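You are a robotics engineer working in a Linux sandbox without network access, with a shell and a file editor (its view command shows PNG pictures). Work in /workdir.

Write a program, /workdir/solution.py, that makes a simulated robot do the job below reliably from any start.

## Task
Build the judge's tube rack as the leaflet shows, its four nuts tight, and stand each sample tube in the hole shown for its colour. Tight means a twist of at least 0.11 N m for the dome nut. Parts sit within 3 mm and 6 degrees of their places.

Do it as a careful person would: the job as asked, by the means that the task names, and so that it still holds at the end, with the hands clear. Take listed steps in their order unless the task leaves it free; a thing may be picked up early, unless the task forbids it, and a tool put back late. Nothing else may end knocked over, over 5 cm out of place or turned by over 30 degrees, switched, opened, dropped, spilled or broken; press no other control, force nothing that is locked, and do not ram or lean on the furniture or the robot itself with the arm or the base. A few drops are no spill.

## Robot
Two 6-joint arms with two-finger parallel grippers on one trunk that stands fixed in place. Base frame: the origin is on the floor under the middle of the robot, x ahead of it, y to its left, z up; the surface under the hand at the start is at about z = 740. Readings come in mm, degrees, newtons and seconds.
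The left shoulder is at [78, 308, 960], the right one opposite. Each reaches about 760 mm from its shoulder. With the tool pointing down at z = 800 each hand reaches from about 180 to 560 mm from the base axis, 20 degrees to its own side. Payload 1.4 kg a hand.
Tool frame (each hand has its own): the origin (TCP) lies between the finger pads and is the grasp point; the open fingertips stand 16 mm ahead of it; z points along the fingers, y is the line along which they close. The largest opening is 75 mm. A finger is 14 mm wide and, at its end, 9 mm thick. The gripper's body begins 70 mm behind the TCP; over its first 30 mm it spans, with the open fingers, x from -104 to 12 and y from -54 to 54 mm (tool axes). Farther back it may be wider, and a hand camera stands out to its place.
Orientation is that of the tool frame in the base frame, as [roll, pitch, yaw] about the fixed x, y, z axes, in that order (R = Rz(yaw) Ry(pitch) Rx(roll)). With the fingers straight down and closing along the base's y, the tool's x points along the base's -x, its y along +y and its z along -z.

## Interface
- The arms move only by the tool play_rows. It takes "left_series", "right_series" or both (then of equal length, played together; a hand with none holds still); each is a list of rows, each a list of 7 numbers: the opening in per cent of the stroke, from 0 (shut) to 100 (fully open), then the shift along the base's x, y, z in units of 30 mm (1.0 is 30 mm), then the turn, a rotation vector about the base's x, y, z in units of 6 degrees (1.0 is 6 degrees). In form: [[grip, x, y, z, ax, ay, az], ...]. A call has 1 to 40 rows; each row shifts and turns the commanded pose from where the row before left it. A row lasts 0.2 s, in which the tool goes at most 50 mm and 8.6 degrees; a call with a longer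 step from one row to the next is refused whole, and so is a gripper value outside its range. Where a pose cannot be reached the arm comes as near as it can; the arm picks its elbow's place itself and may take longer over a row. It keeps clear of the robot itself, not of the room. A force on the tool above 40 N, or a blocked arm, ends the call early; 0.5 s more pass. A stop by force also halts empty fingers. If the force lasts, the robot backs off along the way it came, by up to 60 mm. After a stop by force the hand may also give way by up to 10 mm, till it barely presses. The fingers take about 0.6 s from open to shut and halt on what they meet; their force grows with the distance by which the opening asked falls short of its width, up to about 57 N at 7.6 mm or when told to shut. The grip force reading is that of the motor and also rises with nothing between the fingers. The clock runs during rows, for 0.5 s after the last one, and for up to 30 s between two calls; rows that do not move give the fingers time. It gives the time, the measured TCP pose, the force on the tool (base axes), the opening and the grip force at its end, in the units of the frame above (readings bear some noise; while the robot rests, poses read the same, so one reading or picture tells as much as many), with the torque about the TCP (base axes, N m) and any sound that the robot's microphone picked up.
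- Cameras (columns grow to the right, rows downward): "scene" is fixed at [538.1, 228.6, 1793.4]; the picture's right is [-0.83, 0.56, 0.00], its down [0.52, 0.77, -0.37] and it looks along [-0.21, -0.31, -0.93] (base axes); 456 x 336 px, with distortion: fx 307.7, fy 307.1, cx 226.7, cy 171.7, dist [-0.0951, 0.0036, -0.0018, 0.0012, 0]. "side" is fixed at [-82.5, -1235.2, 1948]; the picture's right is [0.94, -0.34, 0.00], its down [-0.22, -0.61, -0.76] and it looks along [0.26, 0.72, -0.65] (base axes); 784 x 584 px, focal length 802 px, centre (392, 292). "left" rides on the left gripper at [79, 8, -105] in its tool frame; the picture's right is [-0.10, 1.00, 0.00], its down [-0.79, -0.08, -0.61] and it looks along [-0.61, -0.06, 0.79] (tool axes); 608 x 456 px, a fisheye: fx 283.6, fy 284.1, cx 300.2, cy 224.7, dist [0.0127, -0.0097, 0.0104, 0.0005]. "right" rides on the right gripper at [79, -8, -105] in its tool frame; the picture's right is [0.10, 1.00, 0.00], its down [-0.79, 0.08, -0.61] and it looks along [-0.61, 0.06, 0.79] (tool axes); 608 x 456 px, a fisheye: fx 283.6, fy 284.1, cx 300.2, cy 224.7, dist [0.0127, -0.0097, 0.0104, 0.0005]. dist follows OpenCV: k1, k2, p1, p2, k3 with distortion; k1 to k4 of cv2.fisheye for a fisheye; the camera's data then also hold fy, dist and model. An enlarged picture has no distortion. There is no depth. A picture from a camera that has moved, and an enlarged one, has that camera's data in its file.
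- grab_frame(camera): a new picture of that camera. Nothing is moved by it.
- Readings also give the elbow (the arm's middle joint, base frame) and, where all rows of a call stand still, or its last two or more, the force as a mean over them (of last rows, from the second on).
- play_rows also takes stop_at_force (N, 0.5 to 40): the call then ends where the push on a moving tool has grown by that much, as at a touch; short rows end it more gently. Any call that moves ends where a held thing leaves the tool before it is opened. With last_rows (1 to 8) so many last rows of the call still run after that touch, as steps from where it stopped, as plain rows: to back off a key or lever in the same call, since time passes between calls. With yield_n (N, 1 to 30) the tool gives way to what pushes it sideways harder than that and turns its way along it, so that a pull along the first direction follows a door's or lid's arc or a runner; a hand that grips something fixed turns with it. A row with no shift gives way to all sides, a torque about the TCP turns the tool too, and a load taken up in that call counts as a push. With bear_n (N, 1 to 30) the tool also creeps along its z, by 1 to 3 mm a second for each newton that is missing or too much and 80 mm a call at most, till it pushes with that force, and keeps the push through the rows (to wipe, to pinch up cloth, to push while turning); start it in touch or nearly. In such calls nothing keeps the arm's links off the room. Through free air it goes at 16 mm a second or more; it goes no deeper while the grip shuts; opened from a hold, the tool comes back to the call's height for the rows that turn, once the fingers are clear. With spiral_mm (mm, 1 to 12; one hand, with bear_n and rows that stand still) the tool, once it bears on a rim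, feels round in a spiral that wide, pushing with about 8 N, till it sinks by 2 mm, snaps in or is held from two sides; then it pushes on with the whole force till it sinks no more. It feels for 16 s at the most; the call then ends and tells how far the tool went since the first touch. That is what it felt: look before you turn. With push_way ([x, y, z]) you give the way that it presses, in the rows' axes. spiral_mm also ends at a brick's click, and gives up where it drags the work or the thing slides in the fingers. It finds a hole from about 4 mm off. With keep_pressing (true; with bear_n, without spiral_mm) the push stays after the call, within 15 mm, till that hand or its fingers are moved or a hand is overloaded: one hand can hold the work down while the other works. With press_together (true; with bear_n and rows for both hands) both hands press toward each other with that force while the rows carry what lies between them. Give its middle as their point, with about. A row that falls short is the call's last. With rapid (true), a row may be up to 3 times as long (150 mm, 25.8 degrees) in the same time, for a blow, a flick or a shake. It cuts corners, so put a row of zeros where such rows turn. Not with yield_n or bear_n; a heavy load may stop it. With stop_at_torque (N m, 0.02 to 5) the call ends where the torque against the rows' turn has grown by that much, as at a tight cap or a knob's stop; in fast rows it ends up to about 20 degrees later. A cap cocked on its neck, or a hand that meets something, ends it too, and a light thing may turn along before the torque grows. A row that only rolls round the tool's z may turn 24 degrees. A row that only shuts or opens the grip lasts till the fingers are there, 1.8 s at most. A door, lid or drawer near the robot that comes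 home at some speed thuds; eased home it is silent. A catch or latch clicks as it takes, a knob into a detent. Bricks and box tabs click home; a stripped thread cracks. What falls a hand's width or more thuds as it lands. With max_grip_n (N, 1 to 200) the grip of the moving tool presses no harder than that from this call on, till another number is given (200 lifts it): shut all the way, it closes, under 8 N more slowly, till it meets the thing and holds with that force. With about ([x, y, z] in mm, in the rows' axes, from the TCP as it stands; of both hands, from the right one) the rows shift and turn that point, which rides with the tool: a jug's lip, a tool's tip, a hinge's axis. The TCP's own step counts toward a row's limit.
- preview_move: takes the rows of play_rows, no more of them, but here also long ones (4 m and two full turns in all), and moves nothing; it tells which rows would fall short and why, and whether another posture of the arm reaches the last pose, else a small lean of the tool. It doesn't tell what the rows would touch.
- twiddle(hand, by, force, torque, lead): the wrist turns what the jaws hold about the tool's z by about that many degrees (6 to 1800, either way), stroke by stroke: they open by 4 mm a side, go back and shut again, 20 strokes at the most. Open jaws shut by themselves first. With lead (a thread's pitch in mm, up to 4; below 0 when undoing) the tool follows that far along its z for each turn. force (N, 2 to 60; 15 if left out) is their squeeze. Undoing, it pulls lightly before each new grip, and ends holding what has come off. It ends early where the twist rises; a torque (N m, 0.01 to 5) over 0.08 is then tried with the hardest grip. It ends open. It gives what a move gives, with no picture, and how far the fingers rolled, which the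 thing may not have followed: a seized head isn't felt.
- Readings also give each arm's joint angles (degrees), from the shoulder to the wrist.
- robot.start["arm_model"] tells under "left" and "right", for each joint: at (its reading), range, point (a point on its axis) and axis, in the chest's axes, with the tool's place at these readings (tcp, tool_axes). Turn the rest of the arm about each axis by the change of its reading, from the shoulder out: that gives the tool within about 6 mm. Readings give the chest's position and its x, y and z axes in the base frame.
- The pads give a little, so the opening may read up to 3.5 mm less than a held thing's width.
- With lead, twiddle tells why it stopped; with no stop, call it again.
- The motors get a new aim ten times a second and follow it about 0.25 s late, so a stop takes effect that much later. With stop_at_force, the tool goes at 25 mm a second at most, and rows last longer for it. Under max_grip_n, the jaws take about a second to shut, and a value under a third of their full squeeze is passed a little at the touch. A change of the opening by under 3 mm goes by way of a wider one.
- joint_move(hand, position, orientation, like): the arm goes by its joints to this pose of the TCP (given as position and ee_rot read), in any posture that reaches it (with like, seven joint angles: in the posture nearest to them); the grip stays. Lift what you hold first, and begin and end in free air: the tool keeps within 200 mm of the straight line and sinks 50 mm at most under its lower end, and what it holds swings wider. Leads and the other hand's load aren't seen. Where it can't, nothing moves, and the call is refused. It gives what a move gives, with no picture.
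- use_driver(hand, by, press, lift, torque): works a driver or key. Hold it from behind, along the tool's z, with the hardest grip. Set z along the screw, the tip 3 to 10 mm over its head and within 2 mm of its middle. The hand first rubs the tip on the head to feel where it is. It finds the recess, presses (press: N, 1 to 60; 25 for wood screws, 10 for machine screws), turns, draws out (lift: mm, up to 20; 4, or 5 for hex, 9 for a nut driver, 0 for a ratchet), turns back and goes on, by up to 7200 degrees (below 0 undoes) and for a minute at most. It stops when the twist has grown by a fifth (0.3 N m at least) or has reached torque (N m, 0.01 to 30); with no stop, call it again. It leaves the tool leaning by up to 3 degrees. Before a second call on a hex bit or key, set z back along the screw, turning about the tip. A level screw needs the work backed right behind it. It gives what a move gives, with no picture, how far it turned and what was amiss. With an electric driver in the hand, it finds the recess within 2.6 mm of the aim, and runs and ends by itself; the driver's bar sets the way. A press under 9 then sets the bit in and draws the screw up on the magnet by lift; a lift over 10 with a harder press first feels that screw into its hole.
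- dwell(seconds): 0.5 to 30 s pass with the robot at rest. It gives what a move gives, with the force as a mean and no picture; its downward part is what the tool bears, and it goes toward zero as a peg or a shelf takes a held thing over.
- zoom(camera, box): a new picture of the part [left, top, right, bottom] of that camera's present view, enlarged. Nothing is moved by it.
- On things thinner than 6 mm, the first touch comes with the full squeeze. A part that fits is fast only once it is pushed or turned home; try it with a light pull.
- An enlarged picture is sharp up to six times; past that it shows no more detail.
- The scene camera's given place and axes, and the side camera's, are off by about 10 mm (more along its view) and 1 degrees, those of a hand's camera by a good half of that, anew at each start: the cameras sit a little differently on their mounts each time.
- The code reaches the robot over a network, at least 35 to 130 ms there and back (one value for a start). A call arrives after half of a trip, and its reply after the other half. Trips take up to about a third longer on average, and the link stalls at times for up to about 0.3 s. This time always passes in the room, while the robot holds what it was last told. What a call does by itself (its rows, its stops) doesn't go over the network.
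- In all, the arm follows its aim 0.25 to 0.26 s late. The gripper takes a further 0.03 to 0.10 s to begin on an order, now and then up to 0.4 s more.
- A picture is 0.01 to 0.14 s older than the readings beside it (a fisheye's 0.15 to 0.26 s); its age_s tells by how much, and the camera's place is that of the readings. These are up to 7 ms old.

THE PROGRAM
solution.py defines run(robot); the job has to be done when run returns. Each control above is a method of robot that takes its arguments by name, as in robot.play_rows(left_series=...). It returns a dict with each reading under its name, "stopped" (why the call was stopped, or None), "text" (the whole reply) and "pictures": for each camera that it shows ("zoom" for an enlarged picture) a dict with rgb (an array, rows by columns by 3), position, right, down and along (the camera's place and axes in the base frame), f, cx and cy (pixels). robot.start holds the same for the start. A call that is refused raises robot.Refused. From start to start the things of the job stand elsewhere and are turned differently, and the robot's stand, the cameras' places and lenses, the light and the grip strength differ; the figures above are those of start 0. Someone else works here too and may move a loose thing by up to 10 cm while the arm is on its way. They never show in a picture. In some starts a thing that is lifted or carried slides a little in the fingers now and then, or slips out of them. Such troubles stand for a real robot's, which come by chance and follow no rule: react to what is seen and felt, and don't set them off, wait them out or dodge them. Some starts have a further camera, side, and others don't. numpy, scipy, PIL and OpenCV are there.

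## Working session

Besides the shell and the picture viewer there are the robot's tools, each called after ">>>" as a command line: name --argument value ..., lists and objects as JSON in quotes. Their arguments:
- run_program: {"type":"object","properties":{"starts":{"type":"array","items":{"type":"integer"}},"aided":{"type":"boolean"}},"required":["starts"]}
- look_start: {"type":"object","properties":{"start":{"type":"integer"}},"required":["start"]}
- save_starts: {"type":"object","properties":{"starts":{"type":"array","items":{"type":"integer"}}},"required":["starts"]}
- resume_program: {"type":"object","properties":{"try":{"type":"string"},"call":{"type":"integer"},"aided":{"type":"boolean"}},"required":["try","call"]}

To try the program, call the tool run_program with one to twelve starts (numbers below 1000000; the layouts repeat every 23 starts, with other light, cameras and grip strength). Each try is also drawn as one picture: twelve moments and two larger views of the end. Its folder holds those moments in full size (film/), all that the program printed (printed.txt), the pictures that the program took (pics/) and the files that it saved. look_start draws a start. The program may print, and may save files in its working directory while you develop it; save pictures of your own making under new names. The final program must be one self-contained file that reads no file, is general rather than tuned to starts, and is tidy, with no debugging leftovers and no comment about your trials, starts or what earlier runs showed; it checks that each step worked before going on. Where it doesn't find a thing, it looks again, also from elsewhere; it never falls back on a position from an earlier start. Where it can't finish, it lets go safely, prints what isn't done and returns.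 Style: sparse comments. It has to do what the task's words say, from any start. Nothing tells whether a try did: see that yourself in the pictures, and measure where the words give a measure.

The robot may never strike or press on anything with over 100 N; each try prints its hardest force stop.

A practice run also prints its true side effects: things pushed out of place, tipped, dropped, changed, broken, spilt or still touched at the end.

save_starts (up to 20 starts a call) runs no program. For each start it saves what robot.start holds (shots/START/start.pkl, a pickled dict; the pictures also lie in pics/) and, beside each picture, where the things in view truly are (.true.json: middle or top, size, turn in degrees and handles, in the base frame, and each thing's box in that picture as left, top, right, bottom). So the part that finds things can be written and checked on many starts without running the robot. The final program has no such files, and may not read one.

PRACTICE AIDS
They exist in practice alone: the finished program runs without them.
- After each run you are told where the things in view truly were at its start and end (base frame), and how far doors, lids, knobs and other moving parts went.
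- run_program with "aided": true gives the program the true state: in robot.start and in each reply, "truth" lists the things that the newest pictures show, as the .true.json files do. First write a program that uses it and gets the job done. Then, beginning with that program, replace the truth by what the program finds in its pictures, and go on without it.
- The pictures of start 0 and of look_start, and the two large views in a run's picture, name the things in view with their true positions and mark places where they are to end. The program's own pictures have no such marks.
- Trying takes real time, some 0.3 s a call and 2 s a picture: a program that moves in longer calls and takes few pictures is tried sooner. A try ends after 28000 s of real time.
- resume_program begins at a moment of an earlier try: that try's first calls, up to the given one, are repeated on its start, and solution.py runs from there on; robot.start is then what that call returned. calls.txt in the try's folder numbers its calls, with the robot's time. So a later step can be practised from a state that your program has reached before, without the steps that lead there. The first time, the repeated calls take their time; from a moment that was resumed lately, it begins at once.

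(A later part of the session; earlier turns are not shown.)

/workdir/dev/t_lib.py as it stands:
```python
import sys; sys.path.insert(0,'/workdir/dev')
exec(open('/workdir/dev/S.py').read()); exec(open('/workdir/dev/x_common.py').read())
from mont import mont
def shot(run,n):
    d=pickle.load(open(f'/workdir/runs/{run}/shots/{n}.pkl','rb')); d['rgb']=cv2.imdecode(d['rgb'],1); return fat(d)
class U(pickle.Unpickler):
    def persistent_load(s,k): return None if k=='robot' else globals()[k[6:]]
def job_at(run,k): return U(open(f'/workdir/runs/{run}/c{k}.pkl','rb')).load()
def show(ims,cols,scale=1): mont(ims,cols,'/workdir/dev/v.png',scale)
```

```bash
cd /workdir; cat src/a_geom.py src/e_calib.py; cat dev/x_run.py; cat dev/x_sp.py; cat dev/go.py
```

```text
"""Builds the tube rack and stands the sample tubes in it as the leaflet shows.

Lengths are in mm, angles in radians, poses are 4x4 matrices in the base frame.
"""
import contextlib
import copy
import itertools

import cv2
import numpy as np
from numpy.linalg import inv, norm
from scipy.spatial.transform import Rotation

DEG = np.pi / 180
EX, EY, EZ = np.eye(3)
TABLE = 740.0
MAP_X, MAP_Y = (160, 904), (-620, 682)
SIZES = {"short": (14, 6), "long": (38, 6), "nut": (18, 7.5), "tube": (112, 8.3)}
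SMALL = ("short", "long", "nut")
COUNTS = {"base": 1, "plate": 2, "short": 4, "long": 4, "nut": 4, "tube": 6}


# ---------------------------------------------------------------- geometry

def turn(vector):
    return cv2.Rodrigues(np.array(vector, float))[0]


def turn_vector(R):
    return Rotation.from_matrix(R[:3, :3]).as_rotvec()


def frame(p=(0, 0, 0), R=None):
    M = np.eye(4)
    M[:3, 3] = p
    if R is not None:
        M[:3, :3] = R
    return M


def flat(p, yaw=0.0):
    return frame(p, turn(EZ * yaw))


def step(x):
    return frame(x[:3], turn(x[3:]))


def unstep(M):
    return np.r_[M[:3, 3], turn_vector(M)]


def apply(M, P):
    return np.asarray(P, float) @ M[:3, :3].T + M[:3, 3]


def shifted(M, d):
    return frame(M[:3, 3] + d, M[:3, :3])


def yaw_of(M):
    return np.arctan2(M[1, 0], M[0, 0])


def wrap(a, period=2 * np.pi):
    return (a + period / 2) % period - period / 2


def unit(v):
    return v / np.maximum(norm(v, axis=-1, keepdims=True), 1e-9)


def cross(a, b):
    a, b = np.asarray(a), np.asarray(b)
    return a[..., [1, 2, 0]] * b[..., [2, 0, 1]] - a[..., [2, 0, 1]] * b[..., [1, 2, 0]]


def adjoint(M):
    A = np.zeros((6, 6))
    A[:3, :3] = A[3:, 3:] = M[:3, :3]
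    A[:3, 3:] = cross(M[:3, 3], M[:3, :3].T).T
    return A


def facing(heading, lean=0.0, roll=0.0):
    """Tool axes for fingers that point down and lean toward a heading, away from their camera."""
    return turn(EZ * heading) @ turn(EY * (np.pi - lean)) @ turn(EZ * roll)


def best_of(options):
    return max(options, key=lambda option: option[0])


def grid(*axes):
    return np.stack(np.meshgrid(*axes, indexing="ij"), -1).reshape(-1, len(axes))


# ---------------------------------------------------------------- kinematics

LINKS = np.array([(0, 0, 0), (20, 0, 0), (0, 0, 264), (-60, 0, 245), (0, 0, 74), (0, 0, 35)], float)
AXES = (2, 1, 1, 1, 0, 2)
TCP = np.array([44, 0, 131.3])
LOWER = np.array([-140, -88, 2, -88, -88, -118]) * DEG
UPPER = np.array([140, 118, 175, 88, 88, 118]) * DEG
STRAIGHT = np.arctan2(60, 245)
LINK_WEIGHTS = np.array([0, 1.4, 1.0, 0.45, 0.4, 0.7]) * 9.81e-3
LINK_CENTRES = np.array([(0, 0, 0), (0, 0, 132), (-50, 0, 125), (-10, 0, 55), (0, 0, 10), (10, 0, 45)], float)


def chain(root, q, flaws=None):
    """The frames of the six joints and of the tool."""
    M, frames = frame(root), []
    for j in range(6):
        M = M @ (frame(LINKS[j]) if flaws is None else flaws[j]) @ frame(R=turn(np.eye(3)[AXES[j]] * q[j]))
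        frames.append(M)
    return frames + [M @ frame(TCP)]


def joints_for(root, M):
    """Joint angles of the ideal arm, elbow up, and by how much the pose is out of its reach."""
    R = M[:3, :3]
    wrist = M[:3, 3] - R @ (TCP + LINKS[5]) - root
    swing = np.arctan2(wrist[1], wrist[0])
    A = turn(-EZ * swing) @ R
    pitch = np.arctan2(A[0, 2], A[2, 2]) % (2 * np.pi)
    out, up = np.hypot(*wrist[:2]) - 20 - 74 * np.sin(pitch), wrist[2] - 74 * np.cos(pitch)
    upper, fore, span = 264, norm(LINKS[3]), np.hypot(out, up)
    bend = np.arccos(np.clip((span ** 2 - upper ** 2 - fore ** 2) / (2 * upper * fore), -1, 1))
    lift = np.arctan2(out, up) - np.arctan2(fore * np.sin(bend), upper + fore * np.cos(bend))
    q = [swing, lift, bend + STRAIGHT, pitch - lift - bend - STRAIGHT,
         -np.arcsin(np.clip(A[1, 2], -1, 1)), np.arctan2(A[1, 0], A[1, 1])]
    return np.array(q), span - upper - fore


def gravity_torques(frames):
    centres = np.array([apply(F, c) for F, c in zip(frames, LINK_CENTRES)])
    return np.array([cross(LINK_WEIGHTS[j:] @ (centres[j:] - frames[j][:3, 3]), -EZ) @ frames[j][:3, AXES[j]]
                     for j in range(6)])


class ArmModel:
    """Where tool and camera truly are for given joint readings.

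    The parameters are a small displacement of each joint and of the camera, and for each joint
    its sag, two terms of uneven gearing and its play.
    """

    def __init__(self, root, mount):
        self.root, self.nominal_mount = root, mount
        flaws = np.tile([0.4, 0.4, 0.4, 0.1 * DEG, 0.1 * DEG, 0.1 * DEG], (6, 1))
        flaws[0, :5] = 3, 3, 3, 0.5 * DEG, 0.5 * DEG
        flaws[range(6), 3 + np.array(AXES)] = np.array([1, 1.5, 1.5, 2.5, 2.5, 3]) * DEG
        bends = np.array([[0, 0.1, 0.15, 0.4, 0.6, 0.6], [0.2] * 6, [0.2] * 6, [0.05] * 6]) * DEG
        self.spread = np.r_[flaws.ravel(), 3, 3, 6.5, [0.37 * DEG] * 3, bends.ravel()]
        self.usual = np.r_[np.zeros(60), [-0.07 * DEG] * 6]
        self.set(np.zeros(66))

    def set(self, scaled):
        self.scaled = scaled
        x = self.usual + scaled * self.spread
        self.flaws = [frame(LINKS[j]) @ step(x[6 * j:6 * j + 6]) for j in range(6)]
        self.offsets = x[:36].reshape(6, 6)[range(6), 3 + np.array(AXES)]
        self.mount = self.nominal_mount @ step(x[36:42])
        self.bends = x[42:].reshape(4, 6)

    def lower(self, by):
        self.set(self.scaled - np.eye(66)[2] * by / self.spread[2])

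    def causes(self, q, slack):
        return np.array([gravity_torques(chain(self.root, q)), np.sin(2 * q), np.cos(2 * q), slack])

    def frames(self, q, causes):
        return chain(self.root, q + np.sum(self.bends * causes, 0), self.flaws)

    def tool(self, q, slack):
        return self.frames(q, self.causes(q, slack))[6]

    def camera(self, q, causes):
        """The camera's pose, and its motion in its own axes for each scaled parameter."""
        frames = self.frames(q, causes)
        pose = frames[6] @ self.mount
        back = inv(pose)
        before = [frame(self.root)] + frames[:5]
        blocks = [adjoint(back @ F @ flaw) for F, flaw in zip(before, self.flaws)]
        about = np.array([A[:, 3 + axis] for A, axis in zip(blocks, AXES)]).T
        return pose, np.hstack(blocks + [np.eye(6)] + [about * c for c in causes]) * self.spread

    def guess(self, M):
        """Rough joint readings for a pose, and by how much it is out of reach, which is worked out finely where it is close."""
        q, short = joints_for(self.root, M)
        if abs(short) < 12:
            q, short = joints_for(self.root, chain(self.root, q)[6] @ inv(self.tool(q - self.offsets, np.zeros(6))) @ M)
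        return q - self.offsets, short

    def solve(self, M, slack, q=None):
        """The joint readings that bring the tool to a pose, or None."""
        q = self.guess(M)[0] if q is None else q.copy()
        causes = self.causes(q, slack)
        weights = np.array([1, 1, 1, 200, 200, 200])
        for attempt in range(10):
            frames = self.frames(q, causes)
            back = inv(frames[6])
            error = unstep(back @ M) * weights
            if norm(error) < 0.05:
                return q
            J = np.array([adjoint(back @ F)[:, 3 + axis] * weights for F, axis in zip(frames, AXES)]).T
            q = q + np.clip(np.linalg.solve(J.T @ J + 4 * np.eye(6), J.T @ error), -0.3, 0.3)
            q[2] = max(q[2], STRAIGHT + 3 * DEG - self.offsets[2], STRAIGHT + 3 * DEG)
            if attempt < 2:
                causes = self.causes(q, slack)
        return q if norm(error) < 1.5 else None


def joint_room(q):
    """The least angle left to a joint's end or to the straightened elbow."""
    return min((q - LOWER).min(), (UPPER - q).min(), q[2] - STRAIGHT - 3 * DEG)


# ---------------------------------------------------------------- calibration

class Thing:
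    def __init__(self, kind, pose, colour=None):
        self.kind, self.pose, self.colour = kind, pose, colour
        self.ground, self.score = None, 1.0
        self.examined = self.tight = False
        self.turns, self.tries = 0.0, 0

    @property
    def place(self):
        return self.pose[:3, 3]

    @property
    def lying(self):
        return abs(self.pose[2, 2]) < 0.5

    @property
    def body(self):
        """Points on its surface, in its own axes."""
        if self.kind in SIZES:
            length, radius = SIZES[self.kind]
            return np.vstack([circle_edge(EZ * z, radius, 10)[:, :3] for z in np.linspace(0, length, length // 14 + 2)])
        return box_points((-74, -29, -4 if self.kind == "plate" else -11), (74, 29, 0), 12)

    @property
    def points(self):
        return apply(self.pose, self.body)

    @property
    def middle(self):
        return self.points.mean(0)

    @property
    def outline(self):
        return OUTLINES[self.kind]

    def settle(self):
        """Takes it to rest exactly on its ground, if that is known."""
        if self.ground is not None:
            self.pose = shifted(self.pose, EZ * (self.ground + self.lying * SIZES[self.kind][1] - self.place[2]))

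    def channel(self, picture):
        return picture.in_colour(self.colour) if self.colour else picture


def mask_hand(picture, load=None):
    """Marks the parts of a picture that the hand covers, with what it holds."""
    for s in (1, -1):
        finger = (FINGER_POINTS[::5] + (0, picture.opening / 2 - 1.5, 0)) * (1, s, 1)
        picture.hide(apply(picture.tool, finger))
    picture.hide(apply(picture.tool, box_points((-104, -54, -100), (16, 54, -62), 20)))
    if load is not None:
        picture.hide(apply(picture.tool, load))
    return picture


def replace_camera(picture):
    """Puts a picture where the arm's present model says that it was taken."""
    picture.tool = picture.hand.model.frames(picture.q, picture.causes)[6]
    picture.pose = picture.tool @ picture.hand.model.mount


def level(z):
    return frame(EZ * z)


def overhead(picture, plane, cell):
    """A picture laid onto a plane as a map (rows along x, columns along y), and where it shows that plane."""
    coarse = apply(plane, grid(np.arange(*MAP_X, 6) + 3, np.arange(*MAP_Y, 6) + 3, (0,))).reshape(np.ptp(MAP_X) // 6, -1, 3)
    uv = np.dstack([picture.project(coarse), norm(coarse - picture.pose[:3, 3], axis=2)]).astype(np.float32)
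    uv = cv2.resize(uv, None, fx=6 / cell, fy=6 / cell)
    shown = cv2.remap(picture.free, uv[..., :2], None, cv2.INTER_NEAREST) & (uv[..., 2] < 560)
    return cv2.remap(picture.rgb, uv[..., :2], None, cv2.INTER_LINEAR), shown > 0


def on_map(cells, cell):
    return (np.asarray(cells) + 0.5) * cell + (MAP_X[0], MAP_Y[0])


def table_colour(picture):
    view, shown = overhead(picture, level(TABLE), 6)
    return np.median(view[shown], 0)


def rectangles(mask, cell, z):
    """Yields the pose (x along the longer side), length and width of each patch of a map."""
    mask = cv2.morphologyEx(cv2.morphologyEx(np.uint8(mask), cv2.MORPH_CLOSE, np.ones((3, 3))), cv2.MORPH_OPEN, np.ones((3, 3)))
    for contour in cv2.findContours(mask, cv2.RETR_EXTERNAL, cv2.CHAIN_APPROX_SIMPLE)[0]:
        middle, sides, angle = cv2.minAreaRect(np.float32(on_map(contour[..., ::-1], cell)))
        if cv2.contourArea(contour) * cell ** 2 > 0.7 * sides[0] * sides[1]:
            yield flat((*middle, z), (angle + 90 * (sides[1] > sides[0])) * DEG), max(sides), min(sides)


def cork_coloured(view):
    red, green, blue = np.moveaxis(view.astype(np.float32), 2, 0)
    return (red > 1.3 * blue) & (red > green) & (green > 115)


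def rough_landmarks(picture):
    """Yields what looks like the cork board or like a black slab of the rack, in a picture whose place is rough."""
    view, shown = overhead(picture, level(BASE_TOP), 3)
    view = view * 150.0 / table_colour(picture)
    for pose, length, width in rectangles(shown & cork_coloured(view), 3, BOARD_TOP):
        if 160 < length < 270 and 110 < width < 210:
            yield Thing("board", flat(pose[:3, 3], wrap(yaw_of(pose), 90 * DEG)), "cork")
    for pose, length, width in rectangles(shown & (view.mean(2) < 80), 3, PLATE_TOP - 2):
        if 115 < length < 200 and 42 < width < 100:
            yield Thing("slab", pose)


class Calibration:
    """Fits both arms' models, and the places of the base and the plates, to pictures of them."""

    def __init__(self, hands):
        self.hands, self.marks, self.sightings = hands, [], []

    def add(self, picture, mark, pose, information, slack=1.0):
        """Notes a landmark, or with None the hand's own fingers, as fitted to a picture."""
        seen = inv(picture.pose) @ pose
        shake = np.diag(np.repeat([0.35, 0.07 * DEG] if mark else [0.1, 0.03 * DEG], 3)) @ adjoint(inv(seen)).T
        doubt = 2 * inv(information + np.diag([1e-4] * 3 + [1.0] * 3)) + shake.T @ shake
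        self.sightings.append((picture, mark, seen, np.linalg.cholesky(inv(doubt)).T / slack))

    def solve(self, rounds):
        size = 132 + 3 * len(self.marks)
        for _ in range(rounds):
            scaled = np.concatenate([hand.model.scaled for hand in self.hands])
            H = np.diag(np.r_[np.ones(132), np.tile([1e-4, 1e-4, 1.0], len(self.marks))])
            g = np.r_[scaled, np.zeros(size - 132)]
            cameras = {}
            for picture, mark, seen, weights in self.sightings:
                model = picture.hand.model
                J, first = np.zeros((6, size)), 66 * self.hands.index(picture.hand)
                if mark is None:
                    expected, motion = inv(model.mount), np.eye(66)[36:42] * model.spread
                else:
                    if picture not in cameras:
                        cameras[picture] = model.camera(picture.q, picture.causes)
                    camera, motion = cameras[picture]
                    expected, column = inv(camera) @ mark.pose, 132 + 3 * self.marks.index(mark)
                    J[:, column:column + 3] = np.eye(6)[:, [0, 1, 5]]
                J[:, first:first + 66] = -adjoint(inv(expected)) @ motion
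                J, r = weights @ J, weights @ unstep(inv(seen) @ expected)
                trust = 1 / max(1, norm(r) / 4)
                H += trust * J.T @ J
                g += trust * J.T @ r
            x = -np.linalg.solve(H, g)
            for i, hand in enumerate(self.hands):
                hand.model.set(hand.model.scaled + x[66 * i:66 * i + 66])
            for mark, (dx, dy, spin) in zip(self.marks, x[132:].reshape(-1, 3)):
                mark.pose = mark.pose @ flat((dx, dy, 0), spin)

    def find_fingers(self, pictures):
        """Finds the open fingers in pictures whose background differs."""
        picture = copy.copy(pictures[0])
        picture.cache = {"grey": np.float32(np.percentile([p.rgb[..., 1] for p in pictures], 75, axis=0))}
        picture.free, picture.pose = np.ones_like(picture.free), picture.hand.model.mount
        rows = finger_outline(np.mean([p.opening for p in pictures]))
        trials = [frame(picture.pose[:3, 2] * depth) for depth in range(-15, 16, 5)]
        pose, _ = slide(picture, trials, lambda camera: rows, 18, 1.5)
        self.add(picture, None, *fit(picture, pose, lambda camera: rows, (8, 8, 10, 0.5, 0.5, 0.5), 5))

    def rough_fit(self, picture):
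        """Adds what one picture shows, to landmarks that are known or new."""
        replace_camera(picture)
        eye = picture.pose[:3, 3]
        for rough in rough_landmarks(picture):
            view = rough.channel(picture)
            trials = [shifted(rough.pose @ flat((0, 0, 0), a * DEG), (rough.place - eye) * k)
                      for a in (-5, 0, 5) for k in (-0.14, -0.07, 0, 0.07, 0.14)]
            pose = slide(view, trials, rough.outline, 12, 2)[0]
            for window in (12, 5):
                pose, information = fit(view, pose, rough.outline, (30, 30, 30, 5, 5, 6), window)
            score, share = support(view, pose, rough.outline)
            upright = frame(eye, turn(cross(pose[:3, 2], EZ))) @ frame(-eye) @ pose
            if score < 0.7 or share < 0.8 or pose[2, 2] < np.cos(11 * DEG) or abs(upright[2, 3] - rough.place[2]) > 30:
                continue
            rough.pose = flat((*upright[:2, 3], rough.place[2]), yaw_of(upright))
            mark = next((m for m in self.marks if m.kind == rough.kind
                         and norm(m.place - rough.place) < (44 if m.kind == "slab" else 120)), rough)
            if mark is rough:
                self.marks.append(mark)
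            half = flat((0, 0, 0), np.pi * (mark.pose[:3, 0] @ pose[:3, 0] < 0))
            self.add(picture, mark, pose @ half, adjoint(half).T @ information @ adjoint(half), 3 if mark.kind == "slab" else 1.5)
        self.solve(2)
        picture.cache.clear()

    def begin(self, pictures):
        for hand in self.hands:
            self.find_fingers([p for p in pictures if p.hand is hand])
        self.solve(3)
        for picture in pictures:
            replace_camera(picture)
            mask_hand(picture)
        for picture in sorted(pictures, key=lambda p: p.pose[2, 2]):
            self.rough_fit(picture)
        self.settle(pictures)

    def settle(self, pictures):
        self.solve(4)
        for picture in pictures:
            replace_camera(picture)
            picture.cache.clear()

    def refine(self, pictures, marks, reach):
        """Fits anew to all that the pictures show of these landmarks, which are off by up to reach."""
        self.marks, self.sightings = list(marks), [s for s in self.sightings if s[1] is None]
        for picture in pictures:
            for mark in marks:
                outline = plate_outline if mark.kind == "plate" else mark.outline
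                shown = picture.shows(picture.project(apply(mark.pose, seen_from(picture, mark.pose, outline)[:, :3])))
                if norm(mark.place - picture.pose[:3, 3]) > 500 or shown.mean() < (0.5 if mark.kind == "board" else 0.8):
                    continue
                view = mark.channel(picture)
                pose = slide(view, [mark.pose], outline, reach, 1.2)[0]
                pose, information = fit(view, pose, outline, (reach, reach, reach, 1.5, 1.5, 2), 3)
                if support(view, pose, outline)[0] > 0.5:
                    self.add(picture, mark, pose, information)
            picture.cache.clear()
        self.settle(pictures)
LIMIT, TROUBLES, SURVEYS, SHORT = 75, 10, 5, False
class _Robot:
    def __init__(s, r): s._r, s.start, s.Refused, s.n = r, r.start, r.Refused, 0; s.seen = {}
    def __getattr__(s, k):
        f = getattr(s._r, k)
        def call(**a):
            s.n += 1; r = f(**a)
            if 'time' in r: _now[0] = r['time']
            if k == 'play_rows':
                for l in r['text'].split('\n'):
                    if 'sound' in l or 'heard' in l or 'out of reach' in l: log('TEXT', l[:200])
            if r.get('truth') and 'pictures' in r and k != 'play_rows':
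                pickle.dump((_now[0], r['truth']), open('truth.pkl', 'ab'))
            return r
        return call
def _lean(M): return np.degrees(np.arccos(-M[2, 2]))
_move, _advance, _recover, _take_in = Job.move, Job.advance, Job.recover, Job.take_in
def _mv(self, p):
    log('PLAN', p.thing.kind, p.thing.colour or '', 'lying' * bool(p.thing.lying), p.thing.place.round(), p.hand.name, 'lean %.0f' % _lean(p.hold.tool), 'rough' * p.hold.rough, 'cost %.1f' % p.cost, '->', 'rack' * p.goal.on_rack, p.goal.local[:3, 3].round(), 'drop', p.end.drop)
    return _move(self, p)
_k = [0]
_t0 = time.time(); _troubles = [0]
class _Quit(BaseException): pass
def _limit(self):
    if time.time() - _t0 > LIMIT * 60 or _troubles[0] > TROUBLES or self.surveys > SURVEYS: raise _Quit()
def _adv(self):
    _k[0] += 1; checkpoint(self, 'c%d' % _k[0]); log('STEP', _k[0], 'calls', _robot[0].n, 'parts', len(self.scene.rack.parts) if self.scene.rack else None, 'wall %.0f' % (time.time() - _t0))
    _limit(self)
    try: return _advance(self)
    except (Trouble, self.robot.Refused): raise
    except Exception:
        log('CRASH', traceback.format_exc()); raise Trouble('crash')
def _rec(self):
    _limit(self); return _recover(self)
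_print = print
def print(*a, **k):
    if a and a[0] == 'Setback:':
        t = a[1]; _troubles[0] += 1
        log('TROUBLE', type(t).__name__, t, '@', '>'.join(f.name for f in traceback.extract_tb(t.__traceback__) if f.name[0] != '_'))
    _print(*a, **k)
_lower = ArmModel.lower
def _lw(self, by): log('LOWER %.1f' % by); _lower(self, by)
ArmModel.lower = _lw
_shift, _peck = Job.depth_shift, Job.peck
def _ds(self, seated, goal):
    d = _shift(self, seated, goal); tool = seated @ inv(self.held); sight = unit(self.held[:3, 3] - self.hand.model.mount[:3, 3])
    log('AIM', goal.kind, 'lacking %.1f' % (BASE_TOP + goal.local[2, 3] - (tool @ self.grasped)[2, 3]), 'slid %.1f' % norm(cross((self.held - self.grasped)[:3, 3], sight)), 'along %.1f' % ((self.held - self.grasped)[:3, 3] @ sight), 'rayz %.2f' % (tool[2, :3] @ sight), d.round(1))
    return d
def _pk(self, mouth, depth):
    r = _peck(self, mouth, depth); log('PECK', self.thing.kind, '%.1f aside %.1f' % r); return r
Job.depth_shift, Job.peck = _ds, _pk
def _ti(self, pics):
    _take_in(self, pics); sc = self.scene
    log('SURVEY', [p.number for p in pics[:1] if hasattr(p, 'number')], sc.rack and (sc.rack.examined, sc.rack.place.round(), round(yaw_of(sc.rack.pose) / DEG)), sc.colours, ' '.join('%s%.0f(%.0f,%.0f)' % (t.kind[0], 100 * t.score, *t.place[:2]) for t in sc.loose), '|', ' '.join('%s%.0f(%.0f,%.0f)' % (t.kind[0], 100 * t.score, *t.place[:2]) for t in sc.leads))
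Job.move, Job.advance, Job.recover, Job.take_in = _mv, _adv, _rec, _ti
def run(robot):
    robot = _robot[0] = _Robot(robot)
    if RESUME == 'survey': job = from_survey(robot, Job, START); job.stale = False
    elif RESUME: job = restore(robot, RESUME); upgrade(job, robot)
    else: job = Job(robot)
    if SHORT and START % 2: STEPS[4] = ('nut', RODS[1:3] + EZ * 60)
    try: job.work(); job.finish()
    except _Quit: log('QUIT'); print('quit')
    except Exception: log('CRASH', traceback.format_exc()); print('crash')
    log('END calls', robot.n, 'cpu %.0f' % time.process_time(), 'wall %.0f' % (time.time() - _t0))
def upgrade(job, robot):
    job.__class__ = Job; fresh = Job(robot); fresh.stale = False; fresh.sited = True
    for o, f in [(job, fresh), (job.scene, fresh.scene)] + list(zip(job.hands, fresh.hands)) + [(t, Thing('short', np.eye(4))) for t in job.scene.loose + job.scene.leads + ([job.scene.rack] + job.scene.rack.parts if job.scene.rack else [])]:
        for k, v in f.__dict__.items(): o.__dict__.setdefault(k, v)
    if job.scene.table is None: job.scene.table = getattr(job.scene, 'area', None)
LIMIT = 22
_plain = _advance
def _advance(self):
    sc = self.scene
    if self.stale or not all(h.grounded for h in self.hands) or (sc.lacking(*SMALL) > 0 and sc.leads):
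        if getattr(self, 'dropped', 0) and not self.stale: return False
        return _plain(self)
    if getattr(self, 'dropped', 0): return False
    sc.rack.level()
    odd = [t for t in sc.loose if t.kind in SMALL and (t.lying or spans(self.hands, t.middle).min() > 690 or not t.examined and t.score < 0.8)]
    for t in odd:
        picks = pickings(self.hands, t, sc.relief(t))
        if not t.examined and spans(self.hands, t.middle).min() < 690:
            self.examine(self.view(t.middle), t); log('LOOKED', t.kind, t.lying, t.place.round()); return True
        if not picks: log('NOPICK', t.kind, t.place.round()); continue
        if t.kind == 'nut' and t.lying:
            c = copy.copy(sc); c.rack = copy.copy(sc.rack); c.rack.parts = [Thing('plate', frame(EZ * 18)), Thing('plate', frame(EZ * 60))]
            log('DIRECT', plan_move(picks, Goal(c, t, frame(RODS[0] + EZ * 60), True)).cost)
        plan = plan_detour(sc, self.hands, t, picks, Goal(sc, t, frame(RODS[0]), True))
        if plan.hand: self.move(plan); return True
    tube = min((t for t in sc.loose if t.kind == 'tube'), key=lambda t: t.place[0])
    plan = plan_detour(sc, self.hands, tube, pickings(self.hands, tube, sc.relief(tube)))
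    if self.pick(plan):
        hand = self.hand; end = shifted(plan.end.pose @ inv(self.held), EZ * 12)
        self.go(hand, self.above(hand, end, 15)); hand.glide(end); self.let_go(60); hand.glide(shifted(end, EZ * 60))
        self.dropped, self.stale = 1, True
    return True
"""go.py [survey | RUN STEP]: builds the logging solution; prints the call to resume from."""
import sys,os,re,subprocess
os.chdir('/workdir'); a=sys.argv[1:]; res=None
if a==['survey']: res='survey'
elif a:
    res=f'/workdir/runs/{a[0]}/c{a[1]}.pkl'; log=open(f'runs/{a[0]}/log.txt').read()
    m=re.search(rf'STEP {a[1]} calls (\d+)',log)
    if m:
        base=re.search(r'BASE = (\d+)',open(f'runs/{a[0]}/solution.py').read()); call=int(base.group(1))+int(m.group(1))
    else: call=int(a[2])
    print('resume',a[0],'call',call)
open('dev/x_head.py','w').write(f'RESUME = {res!r}\nBASE = {call if len(a)>1 else 60 if a else 0}\n')
subprocess.run('python3 dev/build.py dev/x_head.py dev/x_common.py dev/x_dev.py dev/x_run.py '+os.environ.get("X",""),shell=True)
```

```bash
cd /workdir; grep -h "END calls" runs/037_*/log.txt; for r in runs/037_*; do echo $r; grep -E "PLAN nut|PECK nut|AIM nut|TROUBLE" $r/log.txt | awk '{ if ($2=="PLAN") printf "\n  %s %s %s %s %s: ", $1,$(NF-12),$(NF-11),$(NF-10),$(NF-9); else if ($2=="PECK") printf "%s/%s ", $4,$6; else if ($2=="AIM") printf "[%s %s] ", $5,$7; else printf "T(%s %s %s) ", $5,$6,$7 }'; echo; done; cat dev/t_ln.py dev/t_h.py
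```

```text
 1891 END calls 942 cpu 206 wall 4560
 1999 END calls 1005 cpu 260 wall 4570
 1538 END calls 818 cpu 365 wall 2834
 1960 END calls 934 cpu 221 wall 4553
 1908 END calls 952 cpu 242 wall 4552
 1911 END calls 960 cpu 209 wall 4504
 2023 END calls 1018 cpu 302 wall 4548
 1914 END calls 967 cpu 210 wall 4515
 1984 END calls 1009 cpu 218 wall 4627
 1277 END calls 669 cpu 340 wall 2497
 2088 END calls 1038 cpu 412 wall 4528
 2188 END calls 1169 cpu 367 wall 5145
runs/037_start101

  701 740.] right lean 12: [-0.6 1.2] 0.7/0.2 -0.2/1.0 -2.0/0.6 
  955 left lean 0 cost: [1.8 2.2] -0.4/1.4 -3.5/0.1 
  1206 740.] left lean 25: [2.7 0.8] -1.0/2.0 -3.1/2.2 
  1471 740.] left lean 36: [1.9 2.2] -0.3/1.3 -3.7/1.8 
runs/037_start103
T(short does not) T(short does not) T(small part is) 
  918 left lean 12 cost: [2.0 2.6] 0.1/0.8 -2.4/0.4 
  1166 748.] left lean 12: [-0.6 0.7] -1.0/0.3 -3.6/1.2 
  1420 748.] left lean 25: [-3.9 1.5] -0.8/3.1 -0.7/0.3 -0.8/2.4 -1.5/3.1 -2.2/0.2 -0.7/1.4 [-2.5 1.2] -0.6/1.9 -0.9/1.4 -0.3/0.1 -0.2/1.5 -2.4/0.9 
  1733 748.] right lean 25: [0.2 0.6] -0.4/0.8 -0.5/1.0 -2.5/0.8 
runs/037_start105
T(fingers missed the) T(small part is) T(long is to) T(long is to) T(long is to) T(long is to) 
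runs/037_start107

  751 740.] left lean 25: [1.5 1.9] -1.6/2.2 -4.2/0.5 
  1011 740.] left lean 36: [1.4 1.1] -0.2/4.8 -0.2/4.5 -3.4/0.3 
  1278 154. 740.] left lean: 
  1322 left lean 0 cost: [3.0 1.2] -1.6/0.4 -3.8/1.2 
  1585 5. 740.] right lean: 
  1633 740.] right lean 12: [2.6 0.5] -0.4/0.7 -3.2/0.9 
runs/037_start109

  752 right lean 0 cost: [1.3 0.7] -1.0/1.0 -2.9/1.2 
  1009 740.] right lean 25: [-0.2 0.6] -2.1/1.6 -2.1/2.1 -4.2/0.8 
  1268 740.] left lean 0: [0.4 0.7] 1.3/1.1 -1.0/0.4 
  1498 740.] left lean 12: [1.9 3.2] -0.2/0.9 -2.7/0.9 
runs/037_start112

  724 748.] left lean 0: [4.7 1.3] -0.5/0.3 -0.3/0.6 -0.9/0.7 -3.2/1.9 
  977 left lean 25 cost: [1.8 1.0] -1.3/1.3 -3.8/0.5 
  1214 740.] left lean 36: [2.3 1.4] -0.5/6.0 -3.5/0.4 
  1453 740.] left lean 36: [1.4 1.0] -0.3/5.9 -3.1/1.0 
runs/037_start114
T(short is not) T(short is no) T(is in the) 
  1222 748.] left lean 0: [2.3 0.7] -1.5/0.9 -1.1/0.4 -3.6/0.7 
  1483 740.] left lean 0: [2.1 1.2] -1.7/1.2 -4.2/0.3 
  1761 left lean 12 cost: 
  1770 left lean 36 cost: [1.2 1.1] -4.3/5.7 0.0/6.2 -2.7/0.7 
runs/037_start92

  670 740.] left lean 25: [-3.7 3.7] -1.6/0.3 -4.5/0.4 
  924 740.] left lean 12: [-2.9 0.8] -1.6/0.9 -4.0/1.8 
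  1198 740.] left lean 0: [0.2 0.7] -1.0/0.5 -3.7/0.7 
  1450 left lean 25 cost: [-0.1 1.1] -1.1/0.7 -3.5/1.8 T(nut is not) 
runs/037_start94
T(base or the) T(base or the) 
  990 740.] left lean 12: [5.8 2.1] -1.9/0.9 -1.7/1.2 -1.6/0.3 -2.3/0.7 -1.8/0.6 -1.9/0.3 [6.7 2.2] -1.9/0.4 -1.2/0.4 -4.0/1.4 
  1278 740.] left lean 0: [1.5 1.2] -0.7/1.2 -3.4/0.3 
  1522 left lean 25 cost: [2.0 1.5] -0.6/7.0 -3.6/0.9 
  1755 748.] left lean 0: [0.8 1.0] -1.2/0.7 -4.0/0.6 
runs/037_start96
T(fingers missed the) T(small part is) T(short is to) T(short is to) T(short is to) T(short is to) 
runs/037_start97

  705 740.] right lean 0: [2.0 0.3] -1.0/0.1 -3.3/0.2 
  952 740.] left lean 25: [-0.5 0.2] -1.0/1.4 -0.9/0.9 -3.7/0.5 
  1218 76. 740.] left lean: 
  1262 right lean 0 cost: [-0.6 2.5] -2.6/3.8 -2.9/1.7 -2.7/0.6 -3.0/2.7 -2.8/0.6 0.2/2.5 T(nut does not) 
  1358 right lean 12 cost: [2.9 1.2] -0.4/0.4 -0.4/1.1 -2.9/0.7 
  1594 748.] left lean 36: 
  1648 748.] right lean 90: 
  1709 748.] right lean 90: 
  1756 748.] right lean 90: 
  1799 748.] right lean 90: 
  1844 748.] right lean 90: T(nut cannot be) 
  1994 748.] left lean 90: 
  2044 748.] left lean 90: 
runs/037_start99

  961 740.] right lean 36: [0.4 0.8] -3.9/5.5 -4.3/0.7 -1.6/4.5 -4.6/5.1 -2.0/2.2 -4.3/3.7 T(nut is not) T(nut is not) 
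  1198 748.] right lean 36: [0.1 1.7] T(is in the) 
  1258 740.] right lean 0: [0.9 0.5] T(arm was stopped) 
  1310 740.] right lean 12: [1.3 0.6] T(arm was stopped) 
  1365 740.] right lean 0: [-1.8 0.6] -1.8/5.6 -0.8/0.6 -3.5/0.8 
  1601 292. 740.] left lean: T(nut is no) 
  1744 336. 740.] left lean: 
  1795 740.] right lean 0: T(nut does not) 
  1852 740.] right lean 0: [-0.9 0.6] -0.1/0.3 -2.9/0.2 
from t_lib import *
job=job_at('037_start97',27); sc=job.scene
t=[t for t in sc.loose if t.kind=='nut' and t.lying][0]
print(t.pose.round(2), t.ground)
t.settle(); relief=sc.relief(t)
for hold in lying_holds('nut')[:5]:
    for hand in job.hands:
        for pose in hold.poses(t):
            M=pose@hold.tool
            if M[2,2]>0: continue
            c,q=posture_cost(hand,M); f,r=arm_points(hand,q,hold.width+10,None,M)
            print('lean',round(np.degrees(np.arccos(-hold.tool[2,2]))),hand.name,'toolz',M[:3,2].round(2),'cost %.1f'%c,'fing %.1f rest %.1f'%(f[:,2].min()-740,r[:,2].min()-740), clearance(hand,q,relief,hold.width+10,tool=M,close=True), (q/DEG).round())
picks=pickings(job.hands,t,relief)
print([(round(p.cost,1),p.hand.name,p.hold.rough,round(np.degrees(np.arccos(-p.hold.tool[2,2])))) for p in picks])
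for p in picks:
    if not p.hold.rough:
        for spot in free_spots(sc,job.hands,t)[:2]:
            g=Goal(sc,t,spot); e=g.stance(p.hand,p.hold.tool,p.hold.width); 
            M=spot@p.hold.tool
            print(spot[:3,3],e.cost,e.drop,'low', apply(M,hand_points(22))[:,2].min()-740, apply(M,BODY_POINTS)[:,2].min()-740)
from t_lib import *
ims=[]
for s,n,kind,lean in ((103,36,'short',12),(103,51,'short',25),(114,44,'short',36),(114,46,'short',36),(97,113,'nut',0),(99,197,'nut',0),(103,41,'short',0),(103,46,'short',0)):
    hold=[h for h in standing_holds(kind) if abs(np.degrees(np.arcsin(-h.tool[2,0]))-lean)<1][0]
    p=mask_hand(shot(f'037_start{s}',n)); held=inv(hold.tool); line=f'{s} {n}'; best=(0,)
    t0=time.time()
    for a in range(-36,37,6):
        r=[locate(p,[p.tool@frame(EZ*11,turn(EY*a*DEG))@frame(-EZ*11)@held@flat((0,0,0),b*DEG)],OUTLINES[kind],6,(1.5,1.5,1.5,2,2,8)) for b in ((0,) if kind=='short' else (30,))]
        sc,pose=best_of(r); line+=' %d'%(100*sc); best=max(best,(sc,a,pose),key=lambda b:b[0])
    print(line,'|',best[1],(inv(p.tool)@best[2])[:3,3].round(1),held[:3,3].round(1),'%.1fs'%(time.time()-t0))
    ims.append(cv2.resize(draw(p,[(best[2],OUTLINES[kind])],1),(400,400)))
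show(ims,4)
```

```bash
cd /workdir; cat src/b_vision.py
```

```text
# ---------------------------------------------------------------- pictures

TINTS = {"red": (1, -2, 1), "yellow": (-1, 2, -1), "green": (-1, 1, 0), "blue": (-1, 0, 1), "cork": (1, 0, -1)}


def sample(image, uv):
    points = uv.reshape(-1, uv.shape[-2], 2).astype(np.float32)
    values = [cv2.remap(image, points[i:i + 30000], None, cv2.INTER_LINEAR, borderMode=cv2.BORDER_REPLICATE)
              for i in range(0, len(points), 30000)]
    return np.concatenate(values).reshape(uv.shape[:-1] + image.shape[2:])


def camera_pose(data):
    U, _, V = np.linalg.svd(np.c_[data["right"], data["down"], data["along"]])
    return frame(data["position"], U @ V)


class Picture:
    def __init__(self, data):
        self.rgb = data["rgb"]
        self.size = np.array(self.rgb.shape[1::-1])
        self.focal = np.array([data["f"], data.get("fy", data["f"])])
        self.centre = np.array([data["cx"], data["cy"]])
        self.lens = np.r_[data["dist"][::-1], 1] if data.get("model") == "fisheye" else None
        self.pose = camera_pose(data)
        self.cache = {}
        self.free = np.zeros(self.rgb.shape[:2], np.uint8)
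        self.free[3:-3, 3:-3] = 1
        if self.lens is not None:
            self.free &= cv2.circle(np.zeros_like(self.free), np.int32(self.centre), 300, 1, -1)

    @property
    def grey(self):
        if "grey" not in self.cache:
            self.cache["grey"] = self.rgb.mean(2, dtype=np.float32)
        return self.cache["grey"]

    def pixels(self, P):
        """Pixels of points given in the camera's axes."""
        if self.lens is None:
            return P[..., :2] / np.maximum(P[..., 2:], 1) * self.focal + self.centre
        r = np.maximum(np.hypot(P[..., 0], P[..., 1]), 1e-9)
        angle = np.arctan2(r, P[..., 2])
        return P[..., :2] * (angle * np.polyval(self.lens, angle ** 2) / r)[..., None] * self.focal + self.centre

    def project(self, P):
        return self.pixels(apply(inv(self.pose), P))

    def rays(self, uv):
        x = (np.asarray(uv, float) - self.centre) / self.focal
        if self.lens is None:
            local = unit(np.concatenate([x, np.ones_like(x[..., :1])], -1))
        else:
            r = angle = np.maximum(norm(x, axis=-1, keepdims=True), 1e-9)
            for _ in range(5):
                angle = r / np.polyval(self.lens, angle ** 2)
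            local = np.concatenate([x * np.sin(angle) / r, np.cos(angle)], -1)
        return local @ self.pose[:3, :3].T

    def at_height(self, uv, z):
        rays = self.rays(uv)
        return self.pose[:3, 3] + rays * (z - self.pose[2, 3]) / np.minimum(rays[..., 2:], -1e-3)

    def shows(self, uv):
        u = np.clip(np.round(uv), 0, self.size - 1).astype(int)
        return self.free[u[..., 1], u[..., 0]] > 0

    def scale(self, point):
        """Pixels to the millimetre at a point."""
        d = point - self.pose[:3, 3]
        return self.focal[0] / (norm(d) if self.lens is not None else max(d @ self.pose[:3, 2], 1))

    def hide(self, points):
        uv = np.clip(self.project(points), -5000, 5000)
        self.free = cv2.fillConvexPoly(self.free.copy(), cv2.convexHull(np.int32(np.round(uv))), 0)

    def in_colour(self, colour):
        """The same picture, dark where it has a colour."""
        twin = copy.copy(self)
        twin.cache = {"grey": np.float32(self.rgb) @ -np.float32(TINTS[colour])}
        return twin

    def slopes(self, blur):
        """Directions of the brightness gradient, shortened where it is weak."""
        if self.cache.get("blur") != blur:
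            soft = cv2.GaussianBlur(self.grey, (0, 0), blur)
            across, down = [cv2.Sobel(soft, cv2.CV_32F, i, 1 - i, scale=blur * 2.5 / 8) for i in (1, 0)]
            length = np.sqrt(across ** 2 + down ** 2 + 16)
            self.cache.update(blur=blur, slopes=np.int16(1000 * cv2.merge([across / length, down / length])))
        return self.cache["slopes"]


# ---------------------------------------------------------------- outlines
# An outline gives, for the camera's place in the thing's axes, one row for each point of a visible
# edge: the point, the edge's direction, the way outward, and +1 / -1 / 0 for brighter / darker /
# either on that side.

def edge(points, along, outward, sign=0):
    points = np.asarray(points, float).reshape(-1, 3)
    rows = np.empty((len(points), 10))
    rows[:, :3], rows[:, 3:6], rows[:, 6:9], rows[:, 9] = points, along, outward, sign
    return rows


def line_edge(a, b, outward, sign=0, spacing=3.0):
    a, b = np.array(a, float), np.array(b, float)
    n = max(2, round(norm(b - a) / spacing))
    return edge(a + np.outer((np.arange(n) + 0.5) / n, b - a), unit(b - a), outward, sign)


def circle_edge(centre, radius, count, sign=0):
    a = (np.arange(count) + 0.5) * 2 * np.pi / count
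    out = np.c_[np.cos(a), np.sin(a), 0 * a]
    return edge(centre + out * abs(radius), cross(EZ, out), out * np.sign(radius), sign)


def faces_camera(rows, camera):
    return np.sum((camera - rows[:, :3]) * rows[:, 6:9], 1) > 0


def rectangle_edge(x, y, z, sign, spacing=3.0):
    return np.vstack([line_edge((s * x, 1 - y, z), (s * x, y - 1, z), s * EX, sign, spacing) for s in (1, -1)]
                     + [line_edge((1 - x, s * y, z), (x - 1, s * y, z), s * EY, sign, spacing) for s in (1, -1)])


def side_edges(camera, centre, radius, low, high, sign=0, spacing=1.5):
    """The two sides of an upright cylinder."""
    d = (camera - centre) * (1, 1, 0)
    if norm(d) < 1.5 * radius:
        return np.zeros((0, 10))
    spread = np.arccos(radius / norm(d))
    outs = [turn(EZ * s * spread) @ unit(d) for s in (1, -1)]
    return np.vstack([line_edge(centre + radius * out + EZ * low, centre + radius * out + EZ * high, out, sign, spacing)
                      for out in outs])


def ball_edge(camera, centre, radius, count):
    view = unit(camera - centre)
    across = unit(cross(view, EZ + 1e-3 * EX))
    rows = circle_edge(np.zeros(3), radius, count)
    rows[:, :9] = (rows[:, :9].reshape(-1, 3) @ [across, cross(view, across), view]).reshape(-1, 9)
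    rows[:, :3] += centre
    return rows


RODS = grid((-63.0, 63.0), (-19.0, 19.0), (0.0,))
HOLES = grid((-32.0, 0.0, 32.0), (-14.5, 14.5), (0.0,))
PEGS = grid((-50.0, 0.0), (-75.0, -25.0, 25.0, 75.0), (0.0,))
BOARD_TOP, BASE_TOP, PLATE_TOP, ROD_TIP = TABLE + 8, TABLE + 11, TABLE + 18, 68.0
SLAB = rectangle_edge(74, 29, 0, 1)
HOLE_RIMS = np.vstack([circle_edge(centre, -9, 12, 1) for centre in HOLES])
FINGER = np.array([(8.47, 15.64, -35.65), (7.72, 6.88, -12.58), (6.69, 2.73, 16.08), (5.68, 0.22, 16.47),
                   (-6.44, -0.19, 14.01), (-36.08, 1.0, -21.25)])


def board_outline(camera):
    return rectangle_edge(75, 100, 0, 1, 5)


def cap_outline(camera):
    rows = [side_edges(camera, np.zeros(3), 8.5, 101.5, 110.5, 1)]
    for z, radius, end_shows in ((100.5, 8.5, camera[2] < 100.5), (112, 8.1, camera[2] > 112)):
        rim = circle_edge(EZ * z, radius, 28, 1)
        rows.append(rim[faces_camera(rim, camera) != end_shows])
    return np.vstack(rows)


def slab_outline(camera, thickness=4, rims=SLAB):
    rows = rims.copy()
    rows[faces_camera(rows, camera), 2] -= thickness
    return rows


def plate_outline(camera):
    return slab_outline(camera, 4, np.vstack([SLAB, HOLE_RIMS[unit(camera - HOLE_RIMS[:, :3])[:, 2] > 0.4]]))


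def glossy_plate_outline(camera):
    """From near by a plate may mirror the light, so that only its near sides are sure to be dark."""
    rows = plate_outline(camera)
    rows[len(SLAB):, 9] = 0
    rows[rows[:, 2] == 0, 9] = 0
    return rows


def label_outline(camera):
    rows = line_edge((-29, -29, -2), (29, -29, -2), EY, -1, 2)
    if camera[1] > -29:
        rows[:, 2] = 0
    return rows


def tip_outline(camera):
    shoulder = circle_edge(-1.25 * EZ, 2.45, 16)
    return np.vstack([side_edges(camera, np.zeros(3), 2.45, -7, -1.5, 0, 0.8), circle_edge(np.zeros(3), 1.25, 12),
                      shoulder[~faces_camera(shoulder, camera)]])


def spacer_outline(camera, length):
    rows = [side_edges(camera, np.zeros(3), 6, 1, length - 1, 0, length / 9)]
    for z, end_shows in ((0, camera[2] < -10), (length, camera[2] > length + 10)):
        rim = circle_edge(EZ * z, 5.6 if end_shows else 6, 24)
        rows += [rim, circle_edge(EZ * z, -3.8, 14)] if end_shows else [rim[faces_camera(rim, camera)]]
    return np.vstack(rows)


def nut_outline(camera):
    corners = np.array([turn(EZ * a * DEG)[:, 0] for a in range(0, 360, 60)]) * 8.7
    outs = unit(corners + np.roll(corners, -1, 0))
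    shows, rows = outs @ camera > 7.5, []
    for i, (a, b) in enumerate(zip(corners, np.roll(corners, -1, 0))):
        rows += [line_edge(a + EZ * z, b + EZ * z, outs[i], 0, 1.8)
                 for z, end_shows in ((0, camera[2] < 0), (10, camera[2] > 10)) if end_shows or shows[i]]
        if shows[i] or shows[i - 1]:
            rows.append(line_edge(a + EZ, a + EZ * 9, unit(a), 0, 2.5))
    rows, centre = np.vstack(rows), EZ * 10.5
    dome = ball_edge(camera, centre, 7, 30)
    dome = dome[dome[:, 2] > 10.5]
    if camera[2] > 10:
        rays, to_dome = unit(camera - rows[:, :3]), centre - rows[:, :3]
        return np.vstack([rows[(np.sum(to_dome * rays, 1) < 0) | (norm(cross(to_dome, rays), axis=1) > 7)], dome])
    crossings = dome[:, :3] + (camera - dome[:, :3]) * (dome[:, 2:3] - 10) / (dome[:, 2:3] - camera[2])
    bore = [circle_edge(np.zeros(3), 2.9, 14, 1)] if unit(camera)[2] < -0.15 else []
    return np.vstack([rows, dome[(crossings @ outs.T).max(1) > 7.5]] + bore)


def finger_outline(opening):
    rows = []
    for s in (1, -1):
        corners = (FINGER + (0, opening / 2, 0)) * (1, s, 1)
        for a, b, outward, spacing in zip(corners, corners[1:], (EY * s, EY * s, EZ, -EY * s, -EY * s), (3, 3, 1.3, 3, 4)):
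            rows.append(line_edge(a + 0.1 * (b - a), b + 0.1 * (a - b), outward, 1, spacing))
    return np.vstack(rows)


def moved_outline(outline, M):
    def moved(camera):
        rows = outline(apply(inv(M), camera)).copy()
        rows[:, :9] = (rows[:, :9].reshape(-1, 3) @ M[:3, :3].T).reshape(-1, 9)
        rows[:, :3] += M[:3, 3]
        return rows
    return moved


OUTLINES = {"board": board_outline, "slab": slab_outline, "plate": glossy_plate_outline, "nut": nut_outline,
            "short": lambda camera: spacer_outline(camera, 14), "long": lambda camera: spacer_outline(camera, 38),
            "tube": cap_outline}


# ---------------------------------------------------------------- fitting outlines to a picture

def lay_over(picture, pose, rows):
    """Pixels and outward pixel normals of an outline's points."""
    M = inv(picture.pose) @ pose
    uv, ahead, out = picture.pixels(apply(M, rows[:, :3] + 0.05 * np.array([0 * rows[:, :3], rows[:, 3:6], rows[:, 6:9]])))
    normals = unit((ahead - uv)[:, ::-1] * (1, -1))
    return uv, normals * np.where(np.sum(normals * (out - uv), 1) < 0, -1, 1)[:, None]


def seen_from(picture, pose, outline):
    return outline(apply(inv(pose), picture.pose[:3, 3]))


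def agreement(slopes, uv, normals, signs):
    g = sample(slopes, uv) * np.float32(0.001)
    across = np.sum(g * normals, -1)
    along = abs(g[..., 0] * normals[:, 1] - g[..., 1] * normals[:, 0])
    return np.where(signs == 0, abs(across), across * signs) - 0.7 * along


def support(picture, pose, outline, blur=1.0):
    """How well the picture's edges bear an outline out (1 at best), and the share of it that is in view."""
    rows = seen_from(picture, pose, outline)
    uv, normals = lay_over(picture, pose, rows)
    shown = picture.shows(uv)
    if shown.sum() < 8:
        return 0.0, 0.0
    near = uv + normals * np.array([-0.6, 0, 0.6])[:, None, None] * blur
    return agreement(picture.slopes(blur), near, normals, rows[:, 9]).max(0)[shown].mean(), shown.mean()


def slide(picture, poses, outline, reach, blur):
    """The best of some poses once shifted across the view by up to reach (mm), and its score."""
    best = (-1.0, poses[0])
    for pose in poses:
        rows = seen_from(picture, pose, outline)
        rows = rows[::max(1, len(rows) // 90)]
        uv, normals = lay_over(picture, pose, rows)
        n = int(reach * picture.scale(pose[:3, 3]) / blur / 1.3) + 1
        shifts = grid(*[np.arange(-n, n + 1) * blur * 1.3] * 2)
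        moved = uv + shifts[:, None]
        scores = np.mean(agreement(picture.slopes(blur), moved, normals, rows[:, 9]) * picture.shows(moved), 1)
        if scores.max() > best[0]:
            middle = apply(pose, rows[:, :3].mean(0))
            ray = picture.rays(picture.project(middle) + shifts[scores.argmax()])
            best = (scores.max(), shifted(pose, picture.pose[:3, 3] + ray * norm(middle - picture.pose[:3, 3]) - middle))
    return best[1], best[0]


def find_edges(picture, uv, normals, signs, window):
    s = np.arange(-window - 1.5, window + 1.51, 0.5)
    line = uv[:, None] + normals[:, None] * s[:, None]
    sideways = normals[:, None, ::-1] * (1, -1)
    profile = sum(sample(picture.grey, line + sideways * k) for k in (-1, 0, 1)) / 3
    rise = profile[:, 3:] - profile[:, :-3]
    rise = np.where(signs[:, None] == 0, abs(rise), rise * signs[:, None])
    s = (s[3:] + s[:-3]) / 2
    left, here, right = rise[:, :-2], rise[:, 1:-1], rise[:, 2:]
    peaks = np.where((here >= left) & (here > right), np.sqrt(np.maximum(here, 0)), 0) * np.exp(-(s[1:-1] / window) ** 2)
    pick = (np.arange(len(uv)), peaks.argmax(1))
    left, here, right = left[pick], here[pick], right[pick]
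    offset = s[1:-1][pick[1]] + 0.25 * (left - right) / np.minimum(left - 2 * here + right, -1e-6)
    strength = np.where(peaks[pick] > 0, here ** 2 / (here ** 2 + 25), 0)
    return np.where(strength > 0, offset, 0), strength * picture.shows(uv)


def fit(picture, pose, outline, spread, window, expected=None):
    """Draws an outline onto the picture's edges.

    spread tells how far each of the pose's six freedoms (own axes) may stray from the expected pose.
    Returns the pose and what the picture alone tells about these freedoms, as an information matrix.
    """
    expected = pose if expected is None else expected
    prior = 1 / np.maximum(np.array(spread, float) * (1, 1, 1, DEG, DEG, DEG), 1e-5) ** 2
    least = 1.6 if picture.lens is not None else 2.2
    information = np.zeros((6, 6))
    for window in np.geomspace(max(window, least), least, 5):
        rows = seen_from(picture, pose, outline)
        uv, normals = lay_over(picture, pose, rows)
        offsets, strength = find_edges(picture, uv, normals, rows[:, 9], window)
        P = rows[:, :3]
        nudged = picture.pixels(apply(inv(picture.pose) @ pose, P + 0.05 * np.eye(3)[:, None]))
        gradient = np.sum((nudged - uv) * normals, -1).T / 0.05
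        J = np.hstack([gradient, cross(P, gradient)])
        strayed, x = unstep(inv(expected) @ pose), np.zeros(6)
        for width in (window, window / 2, window / 3, window / 3):
            weights = strength / (1 + ((offsets - J @ x) / width) ** 2) ** 2 / (0.45 * window) ** 2
            information = J.T @ (J * weights[:, None])
            x = np.linalg.solve(information + np.diag(prior), J.T @ (weights * offsets) - prior * strayed)
        pose = pose @ step(x)
    return pose, information


def locate(picture, poses, outline, reach, spread, expected=None):
    """Fits an outline from the best of some poses that may be off by up to reach. Returns its support and pose."""
    blur = max(1.2, round(0.35 * picture.scale(poses[0][:3, 3]), 1), reach * picture.scale(poses[0][:3, 3]) / 30)
    pose = slide(picture, poses, outline, reach, blur)[0]
    pose = fit(picture, pose, outline, spread, 2.5 * blur, expected)[0]
    score, share = support(picture, pose, outline, 1.0 if picture.lens is not None else 1.5)
    return score * min(1, share / 0.25), pose
```

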